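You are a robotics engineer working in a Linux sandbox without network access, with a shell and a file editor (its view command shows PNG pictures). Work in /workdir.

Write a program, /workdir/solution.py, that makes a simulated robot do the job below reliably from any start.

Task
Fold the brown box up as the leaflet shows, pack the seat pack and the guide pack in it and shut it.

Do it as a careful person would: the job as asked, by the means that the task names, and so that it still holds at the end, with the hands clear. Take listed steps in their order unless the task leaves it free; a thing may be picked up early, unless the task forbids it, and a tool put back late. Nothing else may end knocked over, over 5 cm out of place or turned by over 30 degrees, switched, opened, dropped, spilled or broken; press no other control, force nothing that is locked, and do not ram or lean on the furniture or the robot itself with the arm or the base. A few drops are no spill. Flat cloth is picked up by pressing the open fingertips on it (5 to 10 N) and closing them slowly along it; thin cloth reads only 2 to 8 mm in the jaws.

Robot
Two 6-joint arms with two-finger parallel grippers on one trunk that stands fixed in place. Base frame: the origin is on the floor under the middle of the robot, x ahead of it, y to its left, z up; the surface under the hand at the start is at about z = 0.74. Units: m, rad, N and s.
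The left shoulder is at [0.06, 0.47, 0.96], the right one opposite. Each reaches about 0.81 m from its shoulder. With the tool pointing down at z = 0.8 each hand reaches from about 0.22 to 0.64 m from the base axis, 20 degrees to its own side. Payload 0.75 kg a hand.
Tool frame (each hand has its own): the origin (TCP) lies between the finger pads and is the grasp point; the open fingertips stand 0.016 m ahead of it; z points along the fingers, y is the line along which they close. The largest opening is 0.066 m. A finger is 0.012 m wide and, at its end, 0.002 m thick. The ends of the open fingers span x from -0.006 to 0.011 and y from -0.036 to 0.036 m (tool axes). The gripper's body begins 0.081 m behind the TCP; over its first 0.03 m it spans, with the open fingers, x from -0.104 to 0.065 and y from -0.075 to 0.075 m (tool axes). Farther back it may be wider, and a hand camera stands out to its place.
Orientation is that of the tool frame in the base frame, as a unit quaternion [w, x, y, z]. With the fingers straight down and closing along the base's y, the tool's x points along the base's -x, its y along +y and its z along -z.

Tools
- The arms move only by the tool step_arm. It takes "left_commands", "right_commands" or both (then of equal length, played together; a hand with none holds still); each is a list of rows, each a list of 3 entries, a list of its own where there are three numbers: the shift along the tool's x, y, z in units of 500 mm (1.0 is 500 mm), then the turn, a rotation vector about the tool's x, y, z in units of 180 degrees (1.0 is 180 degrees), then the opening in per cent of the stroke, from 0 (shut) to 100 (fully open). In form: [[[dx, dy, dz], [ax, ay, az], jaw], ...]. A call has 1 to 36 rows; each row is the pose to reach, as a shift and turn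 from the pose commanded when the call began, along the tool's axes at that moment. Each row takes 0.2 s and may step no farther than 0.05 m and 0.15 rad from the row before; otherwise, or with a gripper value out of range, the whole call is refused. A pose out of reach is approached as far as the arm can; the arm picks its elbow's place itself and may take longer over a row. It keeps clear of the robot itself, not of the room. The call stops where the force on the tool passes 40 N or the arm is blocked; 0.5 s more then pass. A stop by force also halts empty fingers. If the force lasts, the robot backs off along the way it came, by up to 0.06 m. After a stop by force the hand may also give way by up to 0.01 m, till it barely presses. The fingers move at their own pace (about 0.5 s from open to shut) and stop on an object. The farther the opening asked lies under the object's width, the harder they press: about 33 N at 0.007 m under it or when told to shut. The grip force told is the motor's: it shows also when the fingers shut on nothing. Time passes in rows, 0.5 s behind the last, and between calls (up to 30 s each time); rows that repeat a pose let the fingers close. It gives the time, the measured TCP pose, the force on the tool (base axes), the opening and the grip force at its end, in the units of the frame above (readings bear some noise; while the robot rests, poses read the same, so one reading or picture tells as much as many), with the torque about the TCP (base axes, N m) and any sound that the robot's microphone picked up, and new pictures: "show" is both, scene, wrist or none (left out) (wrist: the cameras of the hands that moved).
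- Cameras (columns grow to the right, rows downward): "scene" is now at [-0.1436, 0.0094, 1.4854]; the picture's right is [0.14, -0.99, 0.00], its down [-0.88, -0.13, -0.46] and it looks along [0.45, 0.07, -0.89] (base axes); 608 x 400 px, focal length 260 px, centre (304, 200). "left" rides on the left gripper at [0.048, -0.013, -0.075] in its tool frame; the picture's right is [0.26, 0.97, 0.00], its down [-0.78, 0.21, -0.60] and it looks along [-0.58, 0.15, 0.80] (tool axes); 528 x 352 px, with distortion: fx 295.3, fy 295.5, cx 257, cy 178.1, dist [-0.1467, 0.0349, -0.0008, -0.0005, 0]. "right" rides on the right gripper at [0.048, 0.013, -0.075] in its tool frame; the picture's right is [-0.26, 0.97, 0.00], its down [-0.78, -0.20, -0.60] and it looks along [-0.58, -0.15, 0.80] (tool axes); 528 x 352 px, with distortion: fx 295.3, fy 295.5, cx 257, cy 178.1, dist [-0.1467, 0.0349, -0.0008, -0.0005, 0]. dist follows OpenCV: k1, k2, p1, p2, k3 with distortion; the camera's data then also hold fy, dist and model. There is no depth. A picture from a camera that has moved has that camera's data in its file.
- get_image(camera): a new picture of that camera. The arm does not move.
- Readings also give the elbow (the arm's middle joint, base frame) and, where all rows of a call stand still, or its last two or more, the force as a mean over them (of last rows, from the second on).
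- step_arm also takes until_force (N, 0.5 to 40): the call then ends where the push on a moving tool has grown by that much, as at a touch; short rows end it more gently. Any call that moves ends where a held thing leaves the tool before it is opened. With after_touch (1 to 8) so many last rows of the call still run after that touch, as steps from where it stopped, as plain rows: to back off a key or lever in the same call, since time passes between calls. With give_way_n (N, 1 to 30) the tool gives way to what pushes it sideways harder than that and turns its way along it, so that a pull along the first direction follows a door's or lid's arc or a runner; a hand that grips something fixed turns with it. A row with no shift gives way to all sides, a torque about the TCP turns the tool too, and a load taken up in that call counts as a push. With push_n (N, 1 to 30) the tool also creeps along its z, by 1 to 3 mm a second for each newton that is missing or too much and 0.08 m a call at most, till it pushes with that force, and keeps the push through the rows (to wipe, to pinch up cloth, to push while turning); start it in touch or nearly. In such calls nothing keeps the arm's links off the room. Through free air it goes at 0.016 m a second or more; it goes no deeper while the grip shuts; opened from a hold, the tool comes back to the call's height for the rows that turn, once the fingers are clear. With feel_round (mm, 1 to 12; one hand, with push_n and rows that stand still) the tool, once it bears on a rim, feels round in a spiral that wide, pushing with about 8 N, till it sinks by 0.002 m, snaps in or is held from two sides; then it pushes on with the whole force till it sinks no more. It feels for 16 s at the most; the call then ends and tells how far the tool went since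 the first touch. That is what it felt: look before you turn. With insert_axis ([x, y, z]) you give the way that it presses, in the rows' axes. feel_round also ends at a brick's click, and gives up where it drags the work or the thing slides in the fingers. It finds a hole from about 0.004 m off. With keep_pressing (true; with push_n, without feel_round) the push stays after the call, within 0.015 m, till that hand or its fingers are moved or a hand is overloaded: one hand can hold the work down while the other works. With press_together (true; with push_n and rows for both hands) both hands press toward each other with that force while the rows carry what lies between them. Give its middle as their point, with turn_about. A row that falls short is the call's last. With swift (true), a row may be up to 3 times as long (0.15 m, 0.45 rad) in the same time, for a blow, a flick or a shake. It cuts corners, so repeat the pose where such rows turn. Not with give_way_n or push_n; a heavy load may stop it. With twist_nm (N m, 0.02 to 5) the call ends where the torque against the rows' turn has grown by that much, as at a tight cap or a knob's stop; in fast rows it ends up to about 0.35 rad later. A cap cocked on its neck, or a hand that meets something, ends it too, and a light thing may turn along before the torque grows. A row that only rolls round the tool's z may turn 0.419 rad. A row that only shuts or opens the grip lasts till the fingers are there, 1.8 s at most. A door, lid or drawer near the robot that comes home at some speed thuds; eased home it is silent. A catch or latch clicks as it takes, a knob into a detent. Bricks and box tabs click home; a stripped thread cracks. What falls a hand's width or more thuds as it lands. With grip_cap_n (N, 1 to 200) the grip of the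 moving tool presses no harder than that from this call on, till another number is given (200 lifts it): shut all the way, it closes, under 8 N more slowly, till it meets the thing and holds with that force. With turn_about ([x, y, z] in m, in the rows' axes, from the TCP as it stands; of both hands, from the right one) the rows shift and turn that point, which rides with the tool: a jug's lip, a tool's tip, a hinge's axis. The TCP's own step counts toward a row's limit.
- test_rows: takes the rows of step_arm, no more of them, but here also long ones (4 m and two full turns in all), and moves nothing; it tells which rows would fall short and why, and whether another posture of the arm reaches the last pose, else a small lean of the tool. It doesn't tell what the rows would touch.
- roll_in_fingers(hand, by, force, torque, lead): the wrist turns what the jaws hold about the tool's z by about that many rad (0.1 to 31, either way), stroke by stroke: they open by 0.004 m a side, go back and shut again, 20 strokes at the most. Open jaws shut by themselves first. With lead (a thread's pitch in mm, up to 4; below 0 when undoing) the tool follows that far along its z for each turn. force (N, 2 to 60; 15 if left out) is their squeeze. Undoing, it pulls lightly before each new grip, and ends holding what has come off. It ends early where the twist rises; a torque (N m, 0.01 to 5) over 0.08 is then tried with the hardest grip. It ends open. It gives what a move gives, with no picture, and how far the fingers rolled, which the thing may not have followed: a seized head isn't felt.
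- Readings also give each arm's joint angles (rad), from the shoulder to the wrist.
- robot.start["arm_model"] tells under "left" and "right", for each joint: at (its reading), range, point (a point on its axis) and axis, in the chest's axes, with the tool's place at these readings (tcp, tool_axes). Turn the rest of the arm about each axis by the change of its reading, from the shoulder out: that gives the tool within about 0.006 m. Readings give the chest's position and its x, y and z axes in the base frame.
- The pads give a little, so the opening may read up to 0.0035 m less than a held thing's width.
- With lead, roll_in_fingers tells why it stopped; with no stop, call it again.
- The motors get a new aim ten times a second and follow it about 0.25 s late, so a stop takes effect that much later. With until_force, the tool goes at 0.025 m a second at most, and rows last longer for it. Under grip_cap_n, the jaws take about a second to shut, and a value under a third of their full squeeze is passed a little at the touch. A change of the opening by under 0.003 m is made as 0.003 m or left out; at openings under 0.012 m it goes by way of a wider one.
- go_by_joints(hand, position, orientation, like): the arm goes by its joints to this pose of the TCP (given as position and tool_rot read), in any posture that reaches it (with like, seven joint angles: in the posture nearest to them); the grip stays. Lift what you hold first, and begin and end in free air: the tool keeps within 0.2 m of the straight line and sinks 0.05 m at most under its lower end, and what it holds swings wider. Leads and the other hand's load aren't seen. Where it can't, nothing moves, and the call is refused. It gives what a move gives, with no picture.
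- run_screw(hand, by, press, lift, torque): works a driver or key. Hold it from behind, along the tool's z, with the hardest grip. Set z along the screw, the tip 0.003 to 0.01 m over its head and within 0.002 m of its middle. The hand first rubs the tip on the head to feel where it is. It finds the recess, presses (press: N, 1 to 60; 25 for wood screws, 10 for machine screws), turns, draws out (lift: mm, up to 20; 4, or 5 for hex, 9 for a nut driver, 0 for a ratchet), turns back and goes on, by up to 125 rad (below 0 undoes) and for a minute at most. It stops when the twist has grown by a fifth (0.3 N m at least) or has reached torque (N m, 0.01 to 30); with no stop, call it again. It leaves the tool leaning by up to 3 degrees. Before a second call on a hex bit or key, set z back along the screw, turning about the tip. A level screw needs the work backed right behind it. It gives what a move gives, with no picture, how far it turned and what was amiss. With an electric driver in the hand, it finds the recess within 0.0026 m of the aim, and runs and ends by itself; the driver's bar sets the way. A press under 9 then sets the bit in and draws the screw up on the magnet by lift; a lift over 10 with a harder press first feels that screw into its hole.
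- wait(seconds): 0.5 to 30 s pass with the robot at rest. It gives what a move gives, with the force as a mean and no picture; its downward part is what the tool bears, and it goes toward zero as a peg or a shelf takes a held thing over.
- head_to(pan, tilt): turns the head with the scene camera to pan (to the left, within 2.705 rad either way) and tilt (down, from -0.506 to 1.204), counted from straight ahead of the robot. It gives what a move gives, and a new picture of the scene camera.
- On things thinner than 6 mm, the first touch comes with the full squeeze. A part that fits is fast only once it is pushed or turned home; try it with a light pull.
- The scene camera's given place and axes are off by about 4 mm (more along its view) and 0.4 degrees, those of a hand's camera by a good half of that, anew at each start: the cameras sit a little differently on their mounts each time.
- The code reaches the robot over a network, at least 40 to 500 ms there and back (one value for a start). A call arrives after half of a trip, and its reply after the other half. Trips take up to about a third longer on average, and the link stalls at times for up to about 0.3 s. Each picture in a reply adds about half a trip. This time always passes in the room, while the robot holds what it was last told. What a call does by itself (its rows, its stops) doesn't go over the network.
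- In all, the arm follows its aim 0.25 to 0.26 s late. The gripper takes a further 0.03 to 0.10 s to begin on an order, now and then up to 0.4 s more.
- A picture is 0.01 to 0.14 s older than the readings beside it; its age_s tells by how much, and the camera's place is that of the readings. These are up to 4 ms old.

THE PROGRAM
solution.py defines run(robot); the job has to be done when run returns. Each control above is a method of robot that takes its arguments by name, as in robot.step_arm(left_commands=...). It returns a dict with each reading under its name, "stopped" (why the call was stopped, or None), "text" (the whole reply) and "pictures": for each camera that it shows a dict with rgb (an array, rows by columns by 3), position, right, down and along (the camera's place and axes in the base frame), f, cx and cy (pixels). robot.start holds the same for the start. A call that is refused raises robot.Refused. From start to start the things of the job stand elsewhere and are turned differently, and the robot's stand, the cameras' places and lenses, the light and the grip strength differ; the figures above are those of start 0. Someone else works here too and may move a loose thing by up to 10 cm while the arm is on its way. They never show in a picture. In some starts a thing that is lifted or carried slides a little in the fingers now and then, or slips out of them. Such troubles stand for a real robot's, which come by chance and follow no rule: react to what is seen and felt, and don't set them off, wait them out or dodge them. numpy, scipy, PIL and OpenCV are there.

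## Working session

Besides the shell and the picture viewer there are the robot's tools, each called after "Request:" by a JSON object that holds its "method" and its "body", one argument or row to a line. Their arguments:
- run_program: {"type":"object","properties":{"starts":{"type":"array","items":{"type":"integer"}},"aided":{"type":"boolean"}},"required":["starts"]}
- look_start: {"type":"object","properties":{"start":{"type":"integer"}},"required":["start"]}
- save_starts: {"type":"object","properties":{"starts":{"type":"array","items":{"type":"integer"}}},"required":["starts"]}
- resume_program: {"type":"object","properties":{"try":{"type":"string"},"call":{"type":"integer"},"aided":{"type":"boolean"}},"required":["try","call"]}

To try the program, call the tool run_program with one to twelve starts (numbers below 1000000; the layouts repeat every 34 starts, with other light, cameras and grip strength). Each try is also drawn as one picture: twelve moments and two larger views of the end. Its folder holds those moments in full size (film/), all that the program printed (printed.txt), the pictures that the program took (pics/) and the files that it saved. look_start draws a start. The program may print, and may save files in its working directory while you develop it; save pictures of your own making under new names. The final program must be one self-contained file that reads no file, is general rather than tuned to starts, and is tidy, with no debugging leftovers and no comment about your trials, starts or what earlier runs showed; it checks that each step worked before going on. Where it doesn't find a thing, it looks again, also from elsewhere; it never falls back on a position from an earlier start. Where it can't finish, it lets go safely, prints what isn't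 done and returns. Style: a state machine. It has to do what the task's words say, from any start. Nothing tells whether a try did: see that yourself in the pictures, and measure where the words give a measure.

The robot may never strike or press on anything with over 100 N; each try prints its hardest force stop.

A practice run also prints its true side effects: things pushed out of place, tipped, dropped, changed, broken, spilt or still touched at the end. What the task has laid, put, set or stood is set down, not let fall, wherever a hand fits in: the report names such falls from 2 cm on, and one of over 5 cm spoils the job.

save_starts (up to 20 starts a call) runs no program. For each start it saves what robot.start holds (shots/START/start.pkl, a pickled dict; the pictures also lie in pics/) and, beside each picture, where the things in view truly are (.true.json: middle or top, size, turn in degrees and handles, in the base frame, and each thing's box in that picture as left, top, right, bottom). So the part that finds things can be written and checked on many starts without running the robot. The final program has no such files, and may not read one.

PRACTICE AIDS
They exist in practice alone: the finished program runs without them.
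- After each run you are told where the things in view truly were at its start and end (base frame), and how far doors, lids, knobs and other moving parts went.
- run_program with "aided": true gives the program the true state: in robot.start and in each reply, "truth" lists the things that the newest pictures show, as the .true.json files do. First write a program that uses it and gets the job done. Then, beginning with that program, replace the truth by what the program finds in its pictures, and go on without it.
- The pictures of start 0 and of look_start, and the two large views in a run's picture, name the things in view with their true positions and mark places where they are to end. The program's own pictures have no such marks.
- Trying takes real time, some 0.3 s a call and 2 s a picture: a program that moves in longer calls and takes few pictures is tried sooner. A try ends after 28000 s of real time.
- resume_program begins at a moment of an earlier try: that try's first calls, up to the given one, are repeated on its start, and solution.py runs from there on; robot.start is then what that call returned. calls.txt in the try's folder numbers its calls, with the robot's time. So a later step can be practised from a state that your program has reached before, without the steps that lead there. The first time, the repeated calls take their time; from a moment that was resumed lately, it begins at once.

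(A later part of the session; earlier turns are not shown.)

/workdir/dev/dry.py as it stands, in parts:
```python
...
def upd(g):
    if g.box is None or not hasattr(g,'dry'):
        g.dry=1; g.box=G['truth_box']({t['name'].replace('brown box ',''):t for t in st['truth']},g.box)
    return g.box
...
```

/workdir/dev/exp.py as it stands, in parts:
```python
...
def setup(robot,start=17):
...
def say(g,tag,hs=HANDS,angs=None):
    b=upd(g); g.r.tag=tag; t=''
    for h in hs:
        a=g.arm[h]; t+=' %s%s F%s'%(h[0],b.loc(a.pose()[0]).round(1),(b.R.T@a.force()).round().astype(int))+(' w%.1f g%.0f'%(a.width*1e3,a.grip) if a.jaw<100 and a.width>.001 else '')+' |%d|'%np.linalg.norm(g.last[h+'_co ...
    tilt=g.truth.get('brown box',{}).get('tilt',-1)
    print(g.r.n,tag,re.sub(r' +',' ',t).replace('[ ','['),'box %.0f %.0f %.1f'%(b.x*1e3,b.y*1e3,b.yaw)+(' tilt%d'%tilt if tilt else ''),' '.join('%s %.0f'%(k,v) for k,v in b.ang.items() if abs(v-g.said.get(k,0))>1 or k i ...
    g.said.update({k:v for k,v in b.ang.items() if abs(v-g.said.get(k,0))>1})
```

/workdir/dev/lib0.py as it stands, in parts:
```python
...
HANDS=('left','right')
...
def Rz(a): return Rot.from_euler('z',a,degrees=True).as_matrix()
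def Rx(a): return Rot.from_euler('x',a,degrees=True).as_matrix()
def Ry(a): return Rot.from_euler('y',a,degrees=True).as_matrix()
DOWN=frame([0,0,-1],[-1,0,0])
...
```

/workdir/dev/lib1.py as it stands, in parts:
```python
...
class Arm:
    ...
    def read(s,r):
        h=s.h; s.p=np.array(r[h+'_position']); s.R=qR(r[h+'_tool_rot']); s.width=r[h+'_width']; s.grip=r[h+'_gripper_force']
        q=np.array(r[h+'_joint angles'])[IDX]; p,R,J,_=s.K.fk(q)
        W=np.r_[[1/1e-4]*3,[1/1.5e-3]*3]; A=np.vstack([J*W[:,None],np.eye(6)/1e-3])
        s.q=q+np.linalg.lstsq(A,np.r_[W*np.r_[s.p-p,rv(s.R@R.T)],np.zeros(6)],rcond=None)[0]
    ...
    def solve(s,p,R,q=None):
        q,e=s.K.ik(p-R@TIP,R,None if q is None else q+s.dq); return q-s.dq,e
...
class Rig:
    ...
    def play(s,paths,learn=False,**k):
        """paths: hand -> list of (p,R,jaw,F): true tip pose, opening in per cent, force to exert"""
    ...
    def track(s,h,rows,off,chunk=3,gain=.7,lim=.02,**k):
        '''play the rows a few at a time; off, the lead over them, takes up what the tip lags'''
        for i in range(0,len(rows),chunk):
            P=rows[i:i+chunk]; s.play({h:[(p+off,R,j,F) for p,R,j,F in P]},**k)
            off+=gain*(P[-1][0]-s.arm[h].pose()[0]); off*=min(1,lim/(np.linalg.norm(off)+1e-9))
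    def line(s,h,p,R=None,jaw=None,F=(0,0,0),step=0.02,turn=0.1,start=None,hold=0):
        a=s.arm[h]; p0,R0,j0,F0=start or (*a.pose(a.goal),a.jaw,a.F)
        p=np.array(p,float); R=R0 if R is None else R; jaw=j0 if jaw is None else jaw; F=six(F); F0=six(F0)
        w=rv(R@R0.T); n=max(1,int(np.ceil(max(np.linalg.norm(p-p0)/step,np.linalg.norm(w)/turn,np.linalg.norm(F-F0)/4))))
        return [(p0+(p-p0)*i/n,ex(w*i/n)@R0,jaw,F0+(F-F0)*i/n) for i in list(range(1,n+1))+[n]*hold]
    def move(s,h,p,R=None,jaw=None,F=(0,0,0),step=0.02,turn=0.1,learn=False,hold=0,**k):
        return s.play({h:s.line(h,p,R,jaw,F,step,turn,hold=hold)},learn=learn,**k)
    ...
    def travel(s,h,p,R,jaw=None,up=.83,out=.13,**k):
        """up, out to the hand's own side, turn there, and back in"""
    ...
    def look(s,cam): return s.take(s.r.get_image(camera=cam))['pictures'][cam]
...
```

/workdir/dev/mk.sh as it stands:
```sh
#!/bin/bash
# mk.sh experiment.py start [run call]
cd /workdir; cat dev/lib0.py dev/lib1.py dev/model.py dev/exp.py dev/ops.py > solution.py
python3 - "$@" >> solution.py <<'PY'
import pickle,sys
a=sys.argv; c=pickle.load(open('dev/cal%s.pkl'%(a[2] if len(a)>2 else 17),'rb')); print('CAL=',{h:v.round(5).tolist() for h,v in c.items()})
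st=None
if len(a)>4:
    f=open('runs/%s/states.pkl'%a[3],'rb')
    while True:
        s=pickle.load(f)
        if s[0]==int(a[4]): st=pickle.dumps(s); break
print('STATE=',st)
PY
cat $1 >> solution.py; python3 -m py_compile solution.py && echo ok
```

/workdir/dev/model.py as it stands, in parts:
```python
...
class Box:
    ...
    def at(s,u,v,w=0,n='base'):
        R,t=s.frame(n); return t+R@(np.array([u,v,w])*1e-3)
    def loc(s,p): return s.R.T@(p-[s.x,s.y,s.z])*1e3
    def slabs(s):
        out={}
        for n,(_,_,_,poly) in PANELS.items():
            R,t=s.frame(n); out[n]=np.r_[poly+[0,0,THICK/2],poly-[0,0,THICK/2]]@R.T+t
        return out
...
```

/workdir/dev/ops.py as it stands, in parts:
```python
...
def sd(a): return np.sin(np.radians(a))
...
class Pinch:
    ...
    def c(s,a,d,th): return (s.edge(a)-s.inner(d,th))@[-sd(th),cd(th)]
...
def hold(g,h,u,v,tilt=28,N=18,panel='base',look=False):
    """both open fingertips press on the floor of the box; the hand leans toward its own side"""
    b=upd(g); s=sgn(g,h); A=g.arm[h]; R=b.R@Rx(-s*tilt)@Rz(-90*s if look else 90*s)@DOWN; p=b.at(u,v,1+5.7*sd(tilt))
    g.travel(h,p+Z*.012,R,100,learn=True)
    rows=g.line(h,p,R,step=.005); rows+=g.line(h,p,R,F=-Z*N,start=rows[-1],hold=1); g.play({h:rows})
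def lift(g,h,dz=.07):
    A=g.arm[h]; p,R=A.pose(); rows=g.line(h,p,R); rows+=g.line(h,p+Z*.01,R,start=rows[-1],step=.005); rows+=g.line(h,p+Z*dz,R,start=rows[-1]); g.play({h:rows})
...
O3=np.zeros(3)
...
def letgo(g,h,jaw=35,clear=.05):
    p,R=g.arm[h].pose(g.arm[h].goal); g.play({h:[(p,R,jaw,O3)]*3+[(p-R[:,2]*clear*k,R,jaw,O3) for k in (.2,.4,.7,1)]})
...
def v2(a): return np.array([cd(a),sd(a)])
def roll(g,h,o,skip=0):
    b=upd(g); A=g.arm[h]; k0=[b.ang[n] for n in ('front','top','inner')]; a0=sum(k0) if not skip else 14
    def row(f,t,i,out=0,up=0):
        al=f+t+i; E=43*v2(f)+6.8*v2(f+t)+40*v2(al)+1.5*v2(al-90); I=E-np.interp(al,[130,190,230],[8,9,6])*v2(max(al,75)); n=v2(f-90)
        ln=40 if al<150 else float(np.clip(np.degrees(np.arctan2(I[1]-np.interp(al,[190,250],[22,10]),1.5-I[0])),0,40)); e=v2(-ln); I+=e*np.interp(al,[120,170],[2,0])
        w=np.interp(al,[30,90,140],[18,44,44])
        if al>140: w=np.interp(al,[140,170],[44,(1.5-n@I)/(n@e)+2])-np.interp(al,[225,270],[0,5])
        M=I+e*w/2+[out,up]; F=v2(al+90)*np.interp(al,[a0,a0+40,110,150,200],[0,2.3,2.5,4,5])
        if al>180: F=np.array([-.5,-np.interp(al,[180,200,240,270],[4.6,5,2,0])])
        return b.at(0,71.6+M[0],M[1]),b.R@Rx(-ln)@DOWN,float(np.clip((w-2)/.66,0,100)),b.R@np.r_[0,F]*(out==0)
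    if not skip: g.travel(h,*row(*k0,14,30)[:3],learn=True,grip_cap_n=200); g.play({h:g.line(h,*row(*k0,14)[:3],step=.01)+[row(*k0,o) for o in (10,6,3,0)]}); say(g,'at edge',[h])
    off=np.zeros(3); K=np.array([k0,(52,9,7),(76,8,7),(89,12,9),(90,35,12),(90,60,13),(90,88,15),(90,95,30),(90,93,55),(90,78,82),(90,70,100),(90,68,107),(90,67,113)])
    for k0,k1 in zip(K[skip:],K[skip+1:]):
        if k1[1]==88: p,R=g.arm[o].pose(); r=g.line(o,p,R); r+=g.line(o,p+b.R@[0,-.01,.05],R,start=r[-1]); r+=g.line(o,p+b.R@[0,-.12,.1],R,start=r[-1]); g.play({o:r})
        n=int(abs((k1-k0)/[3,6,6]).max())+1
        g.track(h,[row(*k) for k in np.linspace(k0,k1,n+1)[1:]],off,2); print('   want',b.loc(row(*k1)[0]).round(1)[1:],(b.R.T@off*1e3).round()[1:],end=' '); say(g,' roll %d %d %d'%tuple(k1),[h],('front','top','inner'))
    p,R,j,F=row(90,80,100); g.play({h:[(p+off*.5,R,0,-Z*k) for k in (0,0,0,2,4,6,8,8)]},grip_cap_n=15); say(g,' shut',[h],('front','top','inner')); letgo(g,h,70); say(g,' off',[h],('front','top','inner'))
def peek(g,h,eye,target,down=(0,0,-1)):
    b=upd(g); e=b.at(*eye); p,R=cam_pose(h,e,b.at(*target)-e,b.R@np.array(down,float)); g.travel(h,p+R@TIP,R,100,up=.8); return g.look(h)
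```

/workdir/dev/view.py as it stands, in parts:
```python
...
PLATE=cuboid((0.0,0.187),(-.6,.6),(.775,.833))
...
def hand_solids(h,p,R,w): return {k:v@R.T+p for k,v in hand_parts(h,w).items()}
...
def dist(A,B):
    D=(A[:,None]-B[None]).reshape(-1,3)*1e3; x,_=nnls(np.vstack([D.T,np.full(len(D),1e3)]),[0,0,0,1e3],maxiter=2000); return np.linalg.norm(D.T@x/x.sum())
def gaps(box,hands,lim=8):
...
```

```bash
cd /workdir; python3 - <<'E'
s=open('dev/ops.py').read()
a=s.index('def roll('); b=s.index('def peek(')
new='''def roll(g,h,u=-25,err=(0,0),push=6):
    b=upd(g); A=g.arm[h]; k0=[b.ang[n] for n in ('front','top','inner')]; a0=sum(k0); T=('front','top','inner')
    def pose(M,ln,psi,w,F):
        M=M+v2(90-ln)*5.5*sd(psi)+err; return b.at(u,71.6+M[0],M[1]),b.R@Rx(-ln)@Ry(-psi)@DOWN,float(np.clip((w-2)/.66,0,100)),b.R@np.r_[0,F]
    def row(f,t,i,out=0,up=0):
        al=f+t+i; E=43*v2(f)+6.8*v2(f+t)+40*v2(al)+1.5*v2(al-90); e=v2(-40); I=E-8*v2(max(al,75))+e*np.interp(al,[120,170],[2,0]); w=np.interp(al,[30,90,140],[18,44,44])
        return pose(I+e*w/2+[out,up],40,np.interp(al,[45,105],[0,30]),w,v2(al+90)*np.interp(al,[a0,a0+40,110,150],[0,2.3,2.5,4.5])*(out==0))
    def curl(ln,w,z,lead,fv,fz): return pose(np.array([1.5,z])-v2(-ln)*w/2,ln,30,w-lead,[-fv,-fz])
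    g.travel(h,*row(*k0,14,30)[:3],learn=True,grip_cap_n=200); g.play({h:g.line(h,*row(*k0,14)[:3],step=.01)+[row(*k0,o) for o in (10,6,3,0)]}); say(g,'at edge',[h])
    off=np.zeros(3); K=np.array([k0,(52,9,7),(76,8,7),(89,12,9),(90,38,12)])
    for k0,k1 in zip(K,K[1:]):
        n=int(abs((k1-k0)/[3,6,6]).max())+1
        g.track(h,[row(*k) for k in np.linspace(k0,k1,n+1)[1:]],off,3); print('   want',b.loc(row(*k1)[0]).round(1)[1:],(b.R.T@off*1e3).round()[1:],end=' '); say(g,' roll %d %d %d'%tuple(k1),[h],T)
    K=np.array([(40,46,37,0,4,4),(40,48,25,0,push,5),(30,39,25,0,push,5),(19,30,26,1,push,5),(9,18.5,26,2,push,4),(2,11,26,3,3,3),(-1,9,26,4,0,3)])
    for k0,k1 in zip(K,K[1:]):
        g.play({h:[curl(*k) for k in np.linspace(k0,k1,5)[1:]]}); print('   want',b.loc(curl(*k1)[0]).round(1)[1:],end=' '); say(g,' curl %d %d'%tuple(k1[:2]),[h],T)
def latch(g,h,o,v=64.5):
    A=g.arm[h]; T=('front','top','inner'); g.move(h,*A.pose(),0,hold=3,grip_cap_n=12); lift(g,o,.06); b=upd(g)
    R=b.R@Ry(12)@Rx(20)@Rz(-90)@DOWN; p=b.at(55,v,47.5); q=g.arm[o].pose(g.arm[o].goal)[0]
    rows=g.line(o,b.at(55,-15,70),R,0); rows+=g.line(o,p+Z*.01,R,start=rows[-1]); g.play({o:rows},grip_cap_n=10)
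    off=np.zeros(3); g.track(o,[(p+Z*.005,R,0,O3)]*4,off,2); say(g,'above',[o],T); off[2]=0
    for N in (0,8,15,20): g.move(o,p+off,R,F=-Z*N,hold=1); say(g,'press %d'%N,HANDS,T)
    for cap in (8,5): g.move(h,*A.pose(A.goal),0,hold=4,grip_cap_n=cap); say(g,'cap %d'%cap,HANDS,T)
    g.move(h,*A.pose(A.goal),30,hold=4); say(g,'open',HANDS,T)
    g.move(o,p+Z*.02,R); g.move(o,b.at(55,-40,100),R); letgo(g,h,50); say(g,'off',[h],T)
'''
open('dev/ops.py','w').write(s[:a]+new+s[b:])
E
cat > dev/x/e18.py <<'E'
def run(robot):
    g=setup(robot); h,o='left','right'; g.travel(h,np.array([.36,.2,.88]),DOWN); g.look('scene')
    hold(g,o,-25,-12,tilt=25,N=16); say(g,'held',[o])
    roll(g,h); latch(g,h,o)
    g.travel('left',np.array([.36,.25,.92]),DOWN); g.travel(o,np.array([.36,-.25,.92]),DOWN,show='both'); say(g,'end')
E
dev/mk.sh dev/x/e18.py 17 035_start17 134; python3 dev/dry.py 035_start17 134
```

```text
ok
   want [131.1  57.1] [ 4. -9.]    want [103.4  66.7] [ 5. -1.] JUMP left [ 0.02 -0.04 -0.   -6.04  0.   -0.23]
   want [81.7 66.9] [4. 4.]    want [63.4 57.3] [3. 9.]    want [56.5 42.5]     roll(g,h); latch(g,h,o)
    ~~~~^^^^^
  File "/workdir/solution.py", line 459, in roll
    g.play({h:[curl(*k) for k in np.linspace(k0,k1,5)[1:]]}); print('   want',b.loc(curl(*k1)[0]).round(1)[1:],end=' '); say(g,' curl %d %d'%tuple(k1[:2]),[h],T)
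    ~~~~~~^^^^^^^^^^^^^^^^^^^^^^^^^^^^^^^^^^^^^^^^^^^^^^^^^^
  File "/workdir/solution.py", line 309, in w
    try: return _f(*a,**k)
                ~~^^^^^^^^
  File "/workdir/solution.py", line 165, in play
    if e>1e-3: raise Short('unreachable %s %.3f q %s p %s row %d'%(h,e,q2.round(2),p.round(3),len(out)))
               ^^^^^^^^^^^^^^^^^^^^^^^^^^^^^^^^^^^^^^^^^^^^^^^^^^^^^^^^^^^^^^^^^^^^^^^^^^^^^^^^^^^^^^^^^
Short: unreachable left 0.017 q [ 1.06  0.59  1.88 -1.91  0.23  3.18] p [0.361 0.007 0.781] row 1

time 37 gaps {}
left lo [ 0.45  0.11  1.17 -3.02  0.17 -2.68] hi [1.15 0.69 2.15 3.02 1.19 0.78] min|q5| 0.17
right lo [ 0.57  0.12  1.68 -0.02  0.55  0.57] hi [0.8  0.69 1.98 0.62 1.14 1.95] min|q5| 0.55
```

```bash
cd /workdir; sed -i 's/40,np.interp(al,\[45,105\],\[0,30\]),w,/40,0,w,/; s/w\/2,ln,30,w-lead/w\/2,ln,np.interp(ln,[0,30],[30,0]),w-lead/' dev/ops.py; dev/mk.sh dev/x/e18.py 17 035_start17 134; python3 dev/dry.py 035_start17 134
```

```text
ok
   want [130.4  56.3] [  8. -12.]    want [102.   65.1] [4. 2.]    want [79.9 64.8] [4. 5.]    want [61.6 55.2] [2. 9.]    want [54.7 40.4]    want [56.2 34.7]    want [59.3 31.9]    want [64.3 29.4]    want [67.7 28.8]    want [68.6 28.7] time 77 gaps {'l.rail/finger-1': (11.1, 46), 'l.bigcam/rail': (0.0, 48)}
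left lo [ 0.45  0.08  1.17 -0.63  0.47 -0.69] hi [1.21 0.78 2.15 1.53 1.19 1.66] min|q5| 0.47
right lo [ 0.46  0.1   0.56 -0.02  0.55  0.56] hi [0.8  1.17 1.98 0.62 1.39 2.22] min|q5| 0.55
```

```bash
cd /workdir; cat > /tmp/s1.py <<'E'
exec(open('/workdir/dev/view.py').read())
import itertools
st=pickle.load(open('/workdir/shots/17/start.pkl','rb')); A={h:Arm(st,h) for h in HANDS}
res=[]
for yc in (-.05,):
  b=Box(.38,yc,0,{'front':90,'top':66,'inner':114,'side+':88,'side-':88,'fear+':90,'fear-':90,'bear+':88,'bear-':88}); S=b.slabs()
  for uF,psi in itertools.product((-25,-35),(30,38)):
    pF=b.at(uF,68.3,28); RF=b.R@Ry(-psi)@DOWN; q,e=A['left'].solve(pF,RF)
    HF=hand_solids('left',pF,RF,.008); print(uF,psi,q.round(2),min(dist(a,PLATE) for a in HF.values()).round(),gaps(b,{'left':(pF,RF,.008)},15))
    for uB,lu,ln,ro in itertools.product((45,55),(0,6),(15,25),(-90,-65,-115)):
        R=b.R@Ry(lu)@Rx(ln)@Rz(ro)@DOWN; p=b.at(uB,65,48); q,e=A['right'].solve(p,R)
        if e>1e-3 or q[1]>1.12 or abs(q[5])>2.9: continue
        H=hand_solids('right',p,R,0)
        d=min([50]+[dist(a,c) for a in H.values() for c in HF.values() if (np.maximum(a.min(0)-c.max(0),c.min(0)-a.max(0))<.05).all()])
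        res.append((round(d),uF,psi,uB,lu,ln,ro,q.round(2)))
res.sort(key=lambda r:-r[0])
for key in itertools.product((-25,-35),(30,38)):
  for r in [r for r in res if r[1:3]==key][:5]: print(r)
E
python3 /tmp/s1.py
```

```text
-25 30 [ 1.17  0.75  1.46 -0.67  0.83  1.61] 65.0 l.finger+1/front:0.0 l.finger+1/top:0.9 l.finger+1/inner:5.4 l.finger+1/fear-:2.6 l.finger-1/front:5.8 l.finger-1/top:1.3 l.finger-1/inner:0.0 l.finger-1/fear-:2.4
-25 38 [ 1.22  0.76  1.5  -0.89  0.84  1.83] 58.0 l.finger+1/front:0.0 l.finger+1/top:0.9 l.finger+1/inner:5.4 l.finger+1/fear-:2.6 l.finger-1/front:5.8 l.finger-1/top:1.3 l.finger-1/inner:0.0 l.finger-1/fear-:2.4
-35 30 [ 1.19  0.74  1.48 -0.68  0.84  1.63] 55.0 l.finger+1/front:0.0 l.finger+1/top:0.9 l.finger+1/inner:5.4 l.finger+1/fear-:2.6 l.finger-1/front:5.8 l.finger-1/top:1.3 l.finger-1/inner:0.0 l.finger-1/fear-:2.4
-35 38 [ 1.24  0.76  1.52 -0.89  0.85  1.85] 48.0 l.finger+1/front:0.0 l.finger+1/top:0.9 l.finger+1/inner:5.4 l.finger+1/side-:13.1 l.finger+1/fear-:2.6 l.finger-1/front:5.8 l.finger-1/top:1.3 l.finger-1/inner:0.0 l.finger-1/side-:11.0 l.finger-1/fear-:2.4
(27, -25, 30, 55, 6, 25, -65, array([0.78, 0.93, 1.  , 0.45, 1.01, 1.73]))
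(19, -25, 30, 45, 6, 25, -65, array([0.79, 0.91, 1.06, 0.46, 0.98, 1.73]))
(18, -25, 30, 55, 0, 25, -65, array([0.8 , 0.88, 1.11, 0.39, 0.87, 1.72]))
(11, -25, 30, 45, 0, 25, -65, array([0.82, 0.85, 1.16, 0.4 , 0.84, 1.73]))
(8, -25, 30, 55, 6, 15, -65, array([0.82, 1.05, 0.73, 0.27, 1.25, 1.9 ]))
(37, -25, 38, 55, 6, 25, -65, array([0.78, 0.93, 1.  , 0.45, 1.01, 1.73]))
(34, -25, 38, 55, 0, 25, -65, array([0.8 , 0.88, 1.11, 0.39, 0.87, 1.72]))
(33, -25, 38, 45, 6, 25, -65, array([0.79, 0.91, 1.06, 0.46, 0.98, 1.73]))
(26, -25, 38, 45, 0, 25, -65, array([0.82, 0.85, 1.16, 0.4 , 0.84, 1.73]))
(18, -25, 38, 55, 6, 15, -65, array([0.82, 1.05, 0.73, 0.27, 1.25, 1.9 ]))
(31, -35, 30, 55, 6, 25, -65, array([0.78, 0.93, 1.  , 0.45, 1.01, 1.73]))
(27, -35, 30, 45, 6, 25, -65, array([0.79, 0.91, 1.06, 0.46, 0.98, 1.73]))
(27, -35, 30, 55, 0, 25, -65, array([0.8 , 0.88, 1.11, 0.39, 0.87, 1.72]))
(18, -35, 30, 45, 0, 25, -65, array([0.82, 0.85, 1.16, 0.4 , 0.84, 1.73]))
(12, -35, 30, 55, 6, 15, -65, array([0.82, 1.05, 0.73, 0.27, 1.25, 1.9 ]))
(41, -35, 38, 55, 6, 25, -65, array([0.78, 0.93, 1.  , 0.45, 1.01, 1.73]))
(38, -35, 38, 55, 0, 25, -65, array([0.8 , 0.88, 1.11, 0.39, 0.87, 1.72]))
(37, -35, 38, 45, 6, 25, -65, array([0.79, 0.91, 1.06, 0.46, 0.98, 1.73]))
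(34, -35, 38, 45, 0, 25, -65, array([0.82, 0.85, 1.16, 0.4 , 0.84, 1.73]))
(22, -35, 38, 55, 6, 15, -65, array([0.82, 1.05, 0.73, 0.27, 1.25, 1.9 ]))
```

```bash
cd /workdir; sed -i 's/Ry(12)@Rx(20)@Rz(-90)@DOWN; p=b.at(55,v,47.5)/Ry(6)@Rx(25)@Rz(-65)@DOWN; p=b.at(55,v,47.5)/; s/def roll(g,h,u=-25/def roll(g,h,u=-30/' dev/ops.py; sed -i 's/hold(g,o,-25,-12/hold(g,o,-20,-12/' dev/x/e18.py; dev/mk.sh dev/x/e18.py 17 035_start17 134; python3 dev/dry.py 035_start17 134 | tail -3
```

```text
ok
   want [130.4  56.3] [  8. -12.]    want [102.   65.1] [4. 2.]    want [79.9 64.8] [4. 5.]    want [61.6 55.2] [2. 9.]    want [54.7 40.4]    want [56.2 34.7]    want [59.3 31.9]    want [64.3 29.4]    want [67.7 28.8]    want [68.6 28.7] time 77 gaps {'l.rail/finger-1': (11.8, 46), 'l.bigcam/rail': (11.6, 53)}
left lo [ 0.46  0.08  1.17 -0.64  0.46 -0.71] hi [1.22 0.78 2.17 1.55 1.19 1.67] min|q5| 0.46
right lo [ 0.45  0.1   0.89 -0.02  0.56  0.56] hi [0.79 1.02 1.96 0.61 1.21 1.95] min|q5| 0.56
```

Request:
{"method": "resume_program", "body": {
  "try": "035_start17",
  "call": 134,
  "aided": true
}}

```text
start 17: the program ran to its end; ended at 528 s after 41 calls; force stops 0; side effects: none; picture: runs/045_start17/film.png
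truly, at the start (base frame, m): brown box middle [0.388, 0.015, 0.741], turned 175.0 degrees; seat pack middle [0.349, 0.347, 0.752], turned 72.0 degrees; brown box inside top [0.388, 0.013, 0.743], turned 175.0 degrees; guide pack middle [0.453, 0.274, 0.75], turned -45.0 degrees; brown box right side middle [0.285, 0.024, 0.741], turned to 0.0 degrees (shut 90.0, open 0.0); brown box right back ear middle [0.277, -0.068, 0.741], turned to 0.0 degrees (shut 90.0, open 0.0); brown box back wall middle [0.38, -0.078, 0.741], turned to -0.0 degrees (shut 90.0, open 0.0); brown box right front ear middle [0.293, 0.119, 0.741], turned to -0.0 degrees (shut 90.0, open 0.0); brown box right lid wing middle [0.279, -0.16, 0.741], turned to 0.0 degrees (shut 90.0, open 0.0); brown box front wall middle [0.396, 0.108, 0.741], turned to -0.0 degrees (shut 90.0, open 0.0); brown box lid middle [0.372, -0.166, 0.741], turned to 0.0 degrees (shut 90.0, open 0.0); brown box inner wall middle [0.4, 0.157, 0.741], turned to 0.0 degrees (shut 90.0, open 0.0); brown box wall top middle [0.398, 0.133, 0.741], turned to -0.0 degrees (shut 90.0, open 0.0); brown box left side middle [0.491, 0.006, 0.741], turned to 0.0 degrees (shut 90.0, open 0.0); brown box left back ear middle [0.482, -0.086, 0.741], turned to 0.0 degrees (shut 90.0, open 0.0); brown box left front ear middle [0.498, 0.101, 0.741], turned to -0.0 degrees (shut 90.0, open 0.0)
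truly, at the end (base frame, m): brown box middle [0.375, -0.05, 0.741], turned -177.0 degrees; seat pack middle [0.349, 0.347, 0.752], turned 72.0 degrees; brown box inside top [0.375, -0.052, 0.743], turned -177.0 degrees; guide pack middle [0.453, 0.274, 0.75], turned -45.0 degrees; brown box lid middle [0.383, -0.232, 0.742], turned to 0.1 degrees (shut 90.0, open 0.0); brown box lid flap middle [0.387, -0.315, 0.742], turned to -0.3 degrees (shut 90.0, open 0.0); brown box right lid wing middle [0.29, -0.239, 0.742], turned to 0.1 degrees (shut 90.0, open 0.0); brown box right back ear middle [0.318, -0.122, 0.766], turned to 88.2 degrees (shut 90.0, open 0.0); brown box back wall middle [0.379, -0.144, 0.741], turned to 0.0 degrees (shut 90.0, open 0.0); brown box left lid wing middle [0.477, -0.23, 0.742], turned to 0.3 degrees (shut 90.0, open 0.0); brown box left back ear middle [0.437, -0.117, 0.764], turned to 87.0 degrees (shut 90.0, open 0.0); brown box wall top middle [0.37, 0.048, 0.779], turned to 34.1 degrees (shut 90.0, open 0.0); brown box inner wall middle [0.371, 0.028, 0.79], turned to 72.1 degrees (shut 90.0, open 0.0); brown box right side middle [0.291, -0.054, 0.763], turned to 83.1 degrees (shut 90.0, open 0.0); brown box front wall middle [0.371, 0.034, 0.759], turned to 52.0 degrees (shut 90.0, open 0.0); brown box left side middle [0.458, -0.047, 0.763], turned to 86.2 degrees (shut 90.0, open 0.0)
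truly, parts that move: brown box right side turns from 90 (shut) to 0 (open) degrees: 0 at the start, 0 to 88 on the way, 83.1 at the end; brown box right back ear turns from 90 (shut) to 0 (open) degrees: 0 at the start, 0 to 88.2 on the way, 88.2 at the end; brown box back wall turns from 90 (shut) to 0 (open) degrees: -0 at the start, -13.1 to 2.8 on the way, 0 at the end; brown box right front ear turns from 90 (shut) to 0 (open) degrees: -0 at the start, -0 to -0 on the way, -0 at the end; brown box right lid wing turns from 90 (shut) to 0 (open) degrees: 0 at the start, 0 to 0.1 on the way, 0.1 at the end; brown box front wall turns from 90 (shut) to 0 (open) degrees: -0 at the start, -0 to 92.1 on the way, 52 at the end; brown box lid turns from 90 (shut) to 0 (open) degrees: 0 at the start, -10.2 to 0.4 on the way, 0.1 at the end; brown box inner wall turns from 90 (shut) to 0 (open) degrees: 0 at the start, 0 to 121.4 on the way, 72.1 at the end
```

```bash
cd /workdir; cat $(ls -dt runs/*/ | head -1)out.txt
```

```text
138 held  r[-21.9 -13.5 3.4] F[0 0 -13] |21| box 388 -48 1.3 front 14 top 1 inner 1 side+ 84 fear+ 87 bear+ 87 side- 82 fear- 86 bear- 88
140 at edge  l[-28.3 166.3 6.6] F[-1 -2 -5] w15.8 g0 |15| box 388 -48 1.5 
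   want [130.4  56.3] [ 1. -3.] 145  roll 52 9 7  l[-30.2 131.2 56.9] F[-2 -2 -2] w33.0 g0 |8| box 388 -49 1.3 front 50 top 8 inner 7
   want [102.   65.1] [ 0. -1.] 148  roll 76 8 7  l[-30.4 104.2 63.1] F[1 -5 -4] w41.4 g0 |14| box 388 -49 1.5 front 73 top 8 inner 7
   want [79.9 64.8] [1. 0.] 150  roll 89 12 9  l[-30.3 81.4 64.1] F[1 -4 -3] w41.4 g0 |16| box 388 -49 1.5 front 89 top 7 inner 6 fear+ 90
   want [61.6 55.2] [-1.  2.] 152  roll 90 38 12  l[-29.3 63.8 54.8] F[0 -5 -5] w41.4 g0 |18| box 388 -49 1.5 front 92 top 27 inner 12 fear+ 108
   want [54.7 40.4] 153  curl 40 48  l[-29.8 53.3 40.1] F[1 -8 -6] w44.6 g1 |15| box 388 -49 1.5 front 92 top 56 inner 12 fear+ 109
   want [56.2 34.7] 154  curl 30 39  l[-29.9 53.4 37.1] F[-1 -4 -13] w38.6 g5 |20| box 388 -49 1.5 front 92 top 60 inner 24 fear+ 106
   want [59.3 31.9] 155  curl 19 30  l[-29.3 56.2 37.8] F[0 -5 -7] w29.8 g8 |22| box 388 -50 1.5 front 92 top 50 inner 49 fear+ 102
   want [64.3 29.4] 156  curl 9 18  l[-29.6 62.1 34.7] F[-3 -1 6] w16.6 g10 |29| box 388 -50 1.3 front 91 top 49 inner 90 side+ 85 fear+ 93 side- 85
   want [67.7 28.8] 157  curl 2 11  l[-30. 63.6 34.5] F[-2 0 1] w12.6 g19 |20| box 388 -50 1.3 front 91 top 51 inner 104 fear+ 92
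   want [68.6 28.7] 158  curl -1 9  l[-30. 66.2 33.5] F[-2 3 0] w8.2 g22 |15| box 388 -50 1.3 front 91 top 55 inner 121 side+ 87 fear+ 90 side- 87
163 above  r[53.7 64.8 50.2] F[1 1 -1] |7| box 387 -54 1.5 tilt1 front 91 top 54 inner 121
164 press 0  l[-30.4 66.3 33.9] F[-1 0 5] w8.2 g21 |7| r[55.9 67.1 47.3] F[1 1 0] |28| box 387 -54 1.7 tilt2 front 91 top 54 inner 121
165 press 8  l[-30.1 66.2 34.1] F[-1 0 5] w8.2 g21 |8| r[55.9 66.8 47.3] F[-1 -1 -6] |20| box 387 -54 1.9 tilt2 front 91 top 55 inner 121
166 press 15  l[-30.3 65.9 33.6] F[-1 0 5] w8.2 g21 |9| r[55.6 63.9 46.2] F[1 0 -7] |13| box 387 -55 1.7 tilt2 front 91 top 55 inner 121
167 press 20  l[-30.1 65.9 33.6] F[-1 0 5] w8.2 g21 |12| r[55.8 63.6 46.1] F[-1 -2 -10] |34| box 387 -55 1.7 tilt2 front 91 top 56 inner 121
168 cap 8  l[-30. 66.2 33.5] F[-1 3 1] w8.2 g21 |6| r[56.2 63.1 45.5] F[-1 -3 -9] |27| box 385 -53 0.7 front 91 top 58 inner 120
169 cap 5  l[-29.6 66.3 33.3] F[1 3 -3] w8.0 g21 |5| r[56.5 63. 45.3] F[-1 -3 -9] |21| box 385 -53 0.5 front 91 top 60 inner 120
170 open  l[-29.7 67.5 31.7] F[1 2 1] w20.3 g1 |6| r[56.5 62.3 44.7] F[-1 -3 -8] |20| box 385 -53 0.4 front 91 top 66 inner 96
173 off  l[-41.3 66.6 76.3] F[-2 3 3] w33.3 g0 |20| box 375 -50 2.6 front 52 top 34 inner 72 side+ 86 fear+ 88 side- 83
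175 end  l[-0.4 300.3 181.4] F[-1 0 6] w33.3 g0 |7| r[-22.6 -199.1 179.8] F[-2 -1 -1] |16| box 375 -50 2.6 
```

```bash
cd /workdir; python3 - <<'E'
s=open('dev/ops.py').read()
s=s.replace("""g.move(h,*A.pose(),0,hold=3,grip_cap_n=12); lift(g,o,.06); b=upd(g)""","""g.move(h,*A.pose(),0,F=-Z*3,hold=3,grip_cap_n=12); say(g,'shut',[h],T); lift(g,o,.06); b=upd(g)""")
s=s.replace(",(2,11,26,3,3,3),(-1,9,26,4,0,3)])",",(0,10,26,1,2,3)])")
s=s.replace("g.move(h,*A.pose(A.goal),0,hold=4,grip_cap_n=cap)","g.move(h,*A.pose(A.goal),0,F=-Z*3,hold=4,grip_cap_n=cap)")
s=s.replace("for cap in (8,5)","for cap in (10,8,6,4)")
s=s.replace("def roll(g,h,u=-30,err=(0,0),push=6):","def roll(g,h,u=-30,err=(0,0),push=6,skip=0):")
s=s.replace("    g.travel(h,*row(*k0,14,30)[:3],learn=True,grip_cap_n=200); g.play({h:g.line(h,*row(*k0,14)[:3],step=.01)+[row(*k0,o) for o in (10,6,3,0)]}); say(g,'at edge',[h])\n    off=np.zeros(3); K=np.array([k0,(52,9,7),(76,8,7),(89,12,9),(90,38,12)])\n    for k0,k1 in zip(K,K[1:]):","    if not skip: g.travel(h,*row(*k0,14,30)[:3],learn=True,grip_cap_n=200); g.play({h:g.line(h,*row(*k0,14)[:3],step=.01)+[row(*k0,o) for o in (10,6,3,0)]}); say(g,'at edge',[h])\n    off=np.zeros(3); K=np.array([k0,(52,9,7),(76,8,7),(89,12,9),(90,38,12)])\n    for k0,k1 in zip(K,K[1:] if not skip else []):")
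s=s.replace("    for k0,k1 in zip(K,K[1:]):\n        g.play({h:[curl","    K=K[max(0,skip-1):]\n    for k0,k1 in zip(K,K[1:]):\n        g.play({h:[curl")
open('dev/ops.py','w').write(s)
E
cat > dev/x/e19.py <<'E'
def run(robot):
    g=setup(robot); h,o='left','right'
    roll(g,h,skip=5); latch(g,h,o)
    g.travel('left',np.array([.36,.25,.92]),DOWN); g.travel(o,np.array([.36,-.25,.92]),DOWN,show='both'); say(g,'end')
E
dev/mk.sh dev/x/e19.py 17 045_start17 156
```

```text
ok
```

Request:
{"method": "resume_program", "body": {
  "try": "045_start17",
  "call": 156,
  "aided": true
}}

```text
start 17: the program ran to its end; ended at 531 s after 20 calls; force stops 0; side effects: none; picture: runs/046_start17/film.png
truly, at the start (base frame, m): brown box middle [0.388, 0.015, 0.741], turned 175.0 degrees; seat pack middle [0.349, 0.347, 0.752], turned 72.0 degrees; brown box inside top [0.388, 0.013, 0.743], turned 175.0 degrees; guide pack middle [0.453, 0.274, 0.75], turned -45.0 degrees; brown box right side middle [0.285, 0.024, 0.741], turned to 0.0 degrees (shut 90.0, open 0.0); brown box right back ear middle [0.277, -0.068, 0.741], turned to 0.0 degrees (shut 90.0, open 0.0); brown box back wall middle [0.38, -0.078, 0.741], turned to -0.0 degrees (shut 90.0, open 0.0); brown box right front ear middle [0.293, 0.119, 0.741], turned to -0.0 degrees (shut 90.0, open 0.0); brown box right lid wing middle [0.279, -0.16, 0.741], turned to 0.0 degrees (shut 90.0, open 0.0); brown box front wall middle [0.396, 0.108, 0.741], turned to -0.0 degrees (shut 90.0, open 0.0); brown box lid middle [0.372, -0.166, 0.741], turned to 0.0 degrees (shut 90.0, open 0.0); brown box inner wall middle [0.4, 0.157, 0.741], turned to 0.0 degrees (shut 90.0, open 0.0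); brown box wall top middle [0.398, 0.133, 0.741], turned to -0.0 degrees (shut 90.0, open 0.0); brown box left side middle [0.491, 0.006, 0.741], turned to 0.0 degrees (shut 90.0, open 0.0); brown box left back ear middle [0.482, -0.086, 0.741], turned to 0.0 degrees (shut 90.0, open 0.0); brown box left front ear middle [0.498, 0.101, 0.741], turned to -0.0 degrees (shut 90.0, open 0.0)
truly, at the end (base frame, m): brown box middle [0.38, -0.057, 0.741], turned -177.0 degrees; seat pack middle [0.349, 0.347, 0.752], turned 72.0 degrees; brown box inside top [0.38, -0.059, 0.743], turned -177.0 degrees; guide pack middle [0.453, 0.274, 0.75], turned -45.0 degrees; brown box lid middle [0.388, -0.238, 0.742], turned to 0.0 degrees (shut 90.0, open 0.0); brown box right lid wing middle [0.295, -0.245, 0.742], turned to 0.1 degrees (shut 90.0, open 0.0); brown box lid flap middle [0.391, -0.321, 0.742], turned to -0.2 degrees (shut 90.0, open 0.0); brown box right back ear middle [0.323, -0.128, 0.766], turned to 88.3 degrees (shut 90.0, open 0.0); brown box back wall middle [0.384, -0.15, 0.742], turned to 0.0 degrees (shut 90.0, open 0.0); brown box left back ear middle [0.441, -0.124, 0.764], turned to 87.1 degrees (shut 90.0, open 0.0); brown box left lid wing middle [0.481, -0.237, 0.742], turned to 0.2 degrees (shut 90.0, open 0.0); brown box right side middle [0.296, -0.061, 0.763], turned to 83.0 degrees (shut 90.0, open 0.0); brown box inner wall middle [0.376, 0.021, 0.789], turned to 72.1 degrees (shut 90.0, open 0.0); brown box left side middle [0.463, -0.053, 0.763], turned to 86.2 degrees (shut 90.0, open 0.0); brown box front wall middle [0.376, 0.028, 0.759], turned to 52.0 degrees (shut 90.0, open 0.0); brown box right front ear middle [0.32, 0.01,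 0.766], turned to 86.4 degrees (shut 90.0, open 0.0)
truly, parts that move: brown box right side turns from 90 (shut) to 0 (open) degrees: 0 at the start, 0 to 88.2 on the way, 83 at the end; brown box right back ear turns from 90 (shut) to 0 (open) degrees: 0 at the start, 0 to 88.4 on the way, 88.3 at the end; brown box back wall turns from 90 (shut) to 0 (open) degrees: -0 at the start, -0 to 0.2 on the way, 0 at the end; brown box right front ear turns from 90 (shut) to 0 (open) degrees: -0 at the start, -0 to 103.9 on the way, 86.4 at the end; brown box right lid wing turns from 90 (shut) to 0 (open) degrees: 0 at the start, 0 to 0.1 on the way, 0.1 at the end; brown box front wall turns from 90 (shut) to 0 (open) degrees: -0 at the start, -0 to 92.1 on the way, 52 at the end; brown box lid turns from 90 (shut) to 0 (open) degrees: 0 at the start, 0 to 0.2 on the way, 0 at the end; brown box inner wall turns from 90 (shut) to 0 (open) degrees: 0 at the start, 0 to 121.6 on the way, 72.1 at the end
```

```bash
cd /workdir; cat $(ls -dt runs/*/ | head -1)out.txt
```

```text
   want [68.1 28.8] 157  curl 0 10  l[-30.3 63.8 34.5] F[-1 0 -1] w12.2 g17 |22| box 388 -50 1.1 front 91 top 49 inner 107 side+ 86 fear+ 91 bear+ 87 side- 86 fear- 91 bear- 88
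158 shut  l[-30.2 64.1 34.7] F[-2 0 4] w11.8 g11 |7| box 388 -50 1.1 front 91 top 49 inner 110
162 above  r[54.1 66.1 55.7] F[0 1 0] |8| box 387 -54 0.9 front 90 top 49 inner 121 fear+ 90 fear- 90
163 press 0  l[-29.9 65.6 34.3] F[-2 2 3] w9.8 g10 |10| r[56. 67. 46.9] F[1 0 2] |22| box 387 -54 1.1 tilt1 front 90 top 49 inner 122
164 press 8  l[-30.1 65.6 34.7] F[-2 2 3] w9.6 g10 |9| r[55.5 66.4 47.3] F[0 -1 -6] |13| box 387 -55 1.1 tilt1 front 90 top 49 inner 122
165 press 15  l[-30.1 66.1 34.4] F[-1 1 4] w9.0 g11 |12| r[55.6 65.6 47. ] F[0 -1 -9] |14| box 386 -54 0.9 tilt1 front 91 top 49 inner 121 side+ 87 side- 87
166 press 20  l[-30.4 65.9 34.4] F[-2 2 6] w8.6 g12 |12| r[55.5 65. 46.5] F[0 -2 -11] |30| box 386 -55 1.3 tilt1 front 91 top 49 inner 120
167 cap 10  l[-29.9 66. 34.4] F[-2 2 6] w8.5 g11 |6| r[56. 64.6 46.4] F[-1 -2 -11] |29| box 386 -55 1.5 tilt1 front 91 top 49 inner 119
168 cap 8  l[-29.8 66.1 34.4] F[-2 2 6] w8.6 g8 |6| r[56.2 64.8 46.3] F[-1 -2 -11] |27| box 386 -55 1.3 tilt1 front 91 top 49 inner 119
169 cap 6  l[-29.9 66. 34.4] F[-2 2 6] w9.0 g6 |7| r[56. 64.4 45.9] F[-1 -2 -10] |25| box 386 -55 1.3 tilt1 front 91 top 49 inner 114
170 cap 4  l[-30.3 65.8 35.2] F[-1 1 4] w9.8 g4 |10| r[55.5 63.9 46.2] F[-1 -2 -9] |25| box 385 -55 0.7 tilt1 front 91 top 49 inner 107
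171 open  l[-28.3 64.8 38.7] F[0 0 2] w19.7 g0 |8| r[55.8 63.8 45. ] F[-1 -2 -9] |21| box 385 -55 0.6 front 91 top 49 inner 74
174 off  l[-45.8 70.5 76.4] F[-3 3 5] w33.3 g0 |20| box 380 -57 2.5 front 52 top 49 inner 72 side+ 86 fear+ 88 side- 83 fear- 86
176 end  l[-6.1 306. 182.1] F[-1 1 6] w33.3 g0 |6| r[-27.4 -192.1 180.9] F[-1 -1 -3] |16| box 380 -57 2.5 
```

```bash
cd /workdir; cat > dev/x/e20.py <<'E'
def run(robot):
    g=setup(robot); h,o='left','right'; A=g.arm[h]; T=('front','top','inner'); b=upd(g); g.look('left')
    R=b.R@Ry(6)@Rx(25)@Rz(-65)@DOWN; p=b.at(55,64.5,47.5); pF,RF=A.pose()
    g.move(h,pF,RF,0,F=-Z*6,hold=2,grip_cap_n=8); say(g,'F down',[h],T)
    for N in (0,12,25): g.move(o,p,R,F=-Z*N,hold=1); say(g,'press %d'%N,HANDS,T)
    for dz in (3,7,11,15,19):
        g.move(h,pF-Z*dz*1e-3,RF,0,F=-Z*13,hold=1,grip_cap_n=7); say(g,'slide %d'%dz,HANDS,T)
    for cap in (5,3,8): g.move(h,*A.pose(),0,F=-Z*3,hold=4,grip_cap_n=cap); say(g,'cap %d'%cap,HANDS,T)
E
dev/mk.sh dev/x/e20.py 17 046_start17 162
```

```text
ok
```

Request:
{"method": "resume_program", "body": {
  "try": "046_start17",
  "call": 162,
  "aided": true
}}

```text
start 17: the program ran to its end; ended at 520 s after 13 calls; force stops 0; side effects: set box is still touched; set box front is still touched; set box inner is still touched; set box left side is still touched; picture: runs/047_start17/film.png
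truly, at the start (base frame, m): brown box middle [0.388, 0.015, 0.741], turned 175.0 degrees; seat pack middle [0.349, 0.347, 0.752], turned 72.0 degrees; brown box inside top [0.388, 0.013, 0.743], turned 175.0 degrees; guide pack middle [0.453, 0.274, 0.75], turned -45.0 degrees; brown box right side middle [0.285, 0.024, 0.741], turned to 0.0 degrees (shut 90.0, open 0.0); brown box right back ear middle [0.277, -0.068, 0.741], turned to 0.0 degrees (shut 90.0, open 0.0); brown box back wall middle [0.38, -0.078, 0.741], turned to -0.0 degrees (shut 90.0, open 0.0); brown box right front ear middle [0.293, 0.119, 0.741], turned to -0.0 degrees (shut 90.0, open 0.0); brown box right lid wing middle [0.279, -0.16, 0.741], turned to 0.0 degrees (shut 90.0, open 0.0); brown box front wall middle [0.396, 0.108, 0.741], turned to -0.0 degrees (shut 90.0, open 0.0); brown box lid middle [0.372, -0.166, 0.741], turned to 0.0 degrees (shut 90.0, open 0.0); brown box inner wall middle [0.4, 0.157, 0.741], turned to 0.0 degrees (shut 90.0, open 0.0); brown box wall top middle [0.398, 0.133, 0.741], turned to -0.0 degrees (shut 90.0, open 0.0); brown box left side middle [0.491, 0.006, 0.741], turned to 0.0 degrees (shut 90.0, open 0.0); brown box left back ear middle [0.482, -0.086, 0.741], turned to 0.0 degrees (shut 90.0, open 0.0); brown box left front ear middle [0.498, 0.101, 0.741], turned to -0.0 degrees (shut 90.0, open 0.0)
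truly, at the end (base frame, m): brown box middle [0.384, -0.056, 0.742], turned -179.0 degrees; seat pack middle [0.349, 0.347, 0.752], turned 72.0 degrees; brown box inside top [0.384, -0.057, 0.743], turned -179.0 degrees; guide pack middle [0.453, 0.274, 0.75], turned -45.0 degrees; brown box right front ear middle [0.327, 0.011, 0.764], turned to 89.7 degrees (shut 90.0, open 0.0); brown box left front ear middle [0.438, 0.014, 0.764], turned to 89.7 degrees (shut 90.0, open 0.0); brown box inner wall middle [0.383, 0.01, 0.766], turned to 113.7 degrees (shut 90.0, open 0.0); brown box wall top middle [0.383, 0.013, 0.786], turned to 66.1 degrees (shut 90.0, open 0.0); brown box front wall middle [0.382, 0.016, 0.763], turned to 90.2 degrees (shut 90.0, open 0.0); brown box left side middle [0.466, -0.054, 0.763], turned to 88.0 degrees (shut 90.0, open 0.0); brown box right side middle [0.302, -0.058, 0.763], turned to 88.0 degrees (shut 90.0, open 0.0); brown box left back ear middle [0.444, -0.124, 0.764], turned to 87.1 degrees (shut 90.0, open 0.0); brown box back wall middle [0.387, -0.149, 0.742], turned to -0.2 degrees (shut 90.0, open 0.0); brown box right back ear middle [0.328, -0.126, 0.764], turned to 88.3 degrees (shut 90.0, open 0.0); brown box lid middle [0.389, -0.237, 0.742], turned to 0.2 degrees (shut 90.0, open 0.0); brown box left lid wing middle [0.482, -0.237, 0.742], turned to 0.2 degrees (shut 90.0, open 0.0)
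truly, parts that move: brown box right side turns from 90 (shut) to 0 (open) degrees: 0 at the start, 0 to 88 on the way, 88 at the end; brown box right back ear turns from 90 (shut) to 0 (open) degrees: 0 at the start, 0 to 88.4 on the way, 88.3 at the end; brown box back wall turns from 90 (shut) to 0 (open) degrees: -0 at the start, -0.4 to 0.2 on the way, -0.2 at the end; brown box right front ear turns from 90 (shut) to 0 (open) degrees: -0 at the start, -0 to 93 on the way, 89.7 at the end; brown box right lid wing turns from 90 (shut) to 0 (open) degrees: 0 at the start, 0 to 0.1 on the way, 0.1 at the end; brown box front wall turns from 90 (shut) to 0 (open) degrees: -0 at the start, -0 to 90.7 on the way, 90.2 at the end; brown box lid turns from 90 (shut) to 0 (open) degrees: 0 at the start, 0 to 0.3 on the way, 0.2 at the end; brown box inner wall turns from 90 (shut) to 0 (open) degrees: 0 at the start, 0 to 121.4 on the way, 113.7 at the end
```

```bash
cd /workdir; cat $(ls -dt runs/*/ | head -1)out.txt
```

```text
164 F down  l[-30.3 65.3 35.3] F[0 -1 2] w9.8 g8 |5| box 385 -55 1.3 front 90 top 46 inner 121 side+ 87 fear+ 90 bear+ 87 side- 87 fear- 90 bear- 88
165 press 0  l[-30. 65.7 35.2] F[-1 0 2] w9.8 g9 |5| r[56.7 65.1 46.9] F[1 1 -2] |9| box 385 -56 1.7 front 90 top 46 inner 121
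166 press 12  l[-29.9 65.6 35.2] F[-1 0 3] w9.6 g8 |6| r[56.6 64.7 46.4] F[-1 -2 -8] |12| box 385 -56 1.7 front 91 top 48 inner 121
167 press 25  l[-30.3 65.5 34.9] F[-1 0 4] w9.3 g7 |6| r[56.3 62.8 44.9] F[-1 -3 -14] |24| box 385 -56 1.5 front 91 top 67 inner 109
168 slide 3  l[-30.6 66.3 32.9] F[0 0 -7] w9.1 g7 |14| r[46.9 42.9 3.4] F[0 0 1] |6| box 385 -56 1.5 front 90 top 67 inner 110
169 slide 7  l[-30.9 66.2 29.1] F[1 0 -6] w9.1 g7 |15| r[46.8 42.7 3.3] F[0 0 0] |7| box 385 -56 1.5 front 90 top 66 inner 112
170 slide 11  l[-31.4 66.2 25.3] F[0 1 -5] w9.1 g7 |13| r[46.8 42.9 3.2] F[0 0 0] |8| box 385 -56 1.5 front 90 top 66 inner 113
171 slide 15  l[-31.2 66.1 20.7] F[0 1 -5] w9.1 g7 |13| r[46.9 42.7 3.2] F[0 0 0] |6| box 385 -56 1.5 front 90 top 66 inner 113
172 slide 19  l[-31.7 66.4 16.1] F[0 1 -4] w9.1 g7 |12| r[46.7 42.9 3.3] F[0 0 -1] |6| box 385 -56 1.3 front 90 top 66 inner 113
173 cap 5  l[-31.8 66.5 16. ] F[-1 0 -1] w9.0 g6 |17| r[46.7 43. 3.2] F[0 0 -1] |6| box 384 -56 1.3 front 90 top 66 inner 113
174 cap 3  l[-31.5 66.6 15.9] F[0 0 -3] w9.1 g4 |19| r[47. 42.9 3.2] F[1 0 -1] |7| box 384 -56 1.5 front 90 top 66 inner 113
175 cap 8  l[-31.5 66.6 15.9] F[0 0 -2] w9.0 g8 |18| r[47. 42.9 3.2] F[1 0 -2] |6| box 384 -56 1.5 front 90 top 66 inner 114
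```

```bash
cd /workdir; cat > dev/x/e20.py <<'E'
def run(robot):
    g=setup(robot); h,o='left','right'; A=g.arm[h]; T=('front','top','inner'); b=upd(g); g.look('left')
    R=b.R@Ry(6)@Rx(25)@Rz(-65)@DOWN; p=b.at(55,66,47.5); pF,RF=A.pose()
    g.move(h,pF-Z*.012,RF,0,F=-Z*13,hold=2,grip_cap_n=7,step=.004); pF,RF=A.pose();  g.move(h,pF,RF,0,F=-Z*5,hold=2,grip_cap_n=7); say(g,'F down',[h],T)
    for N in (0,12,18,25): g.move(o,p,R,F=b.R@[0,.25*N,-N],hold=1); say(g,'press %d'%N,HANDS,T)
    for cap in (5,3,5,8): g.move(h,*A.pose(),0,F=-Z*8,hold=4,grip_cap_n=cap); say(g,'cap %d'%cap,HANDS,T)
E
dev/mk.sh dev/x/e20.py 17 046_start17 162
```

```text
ok
```

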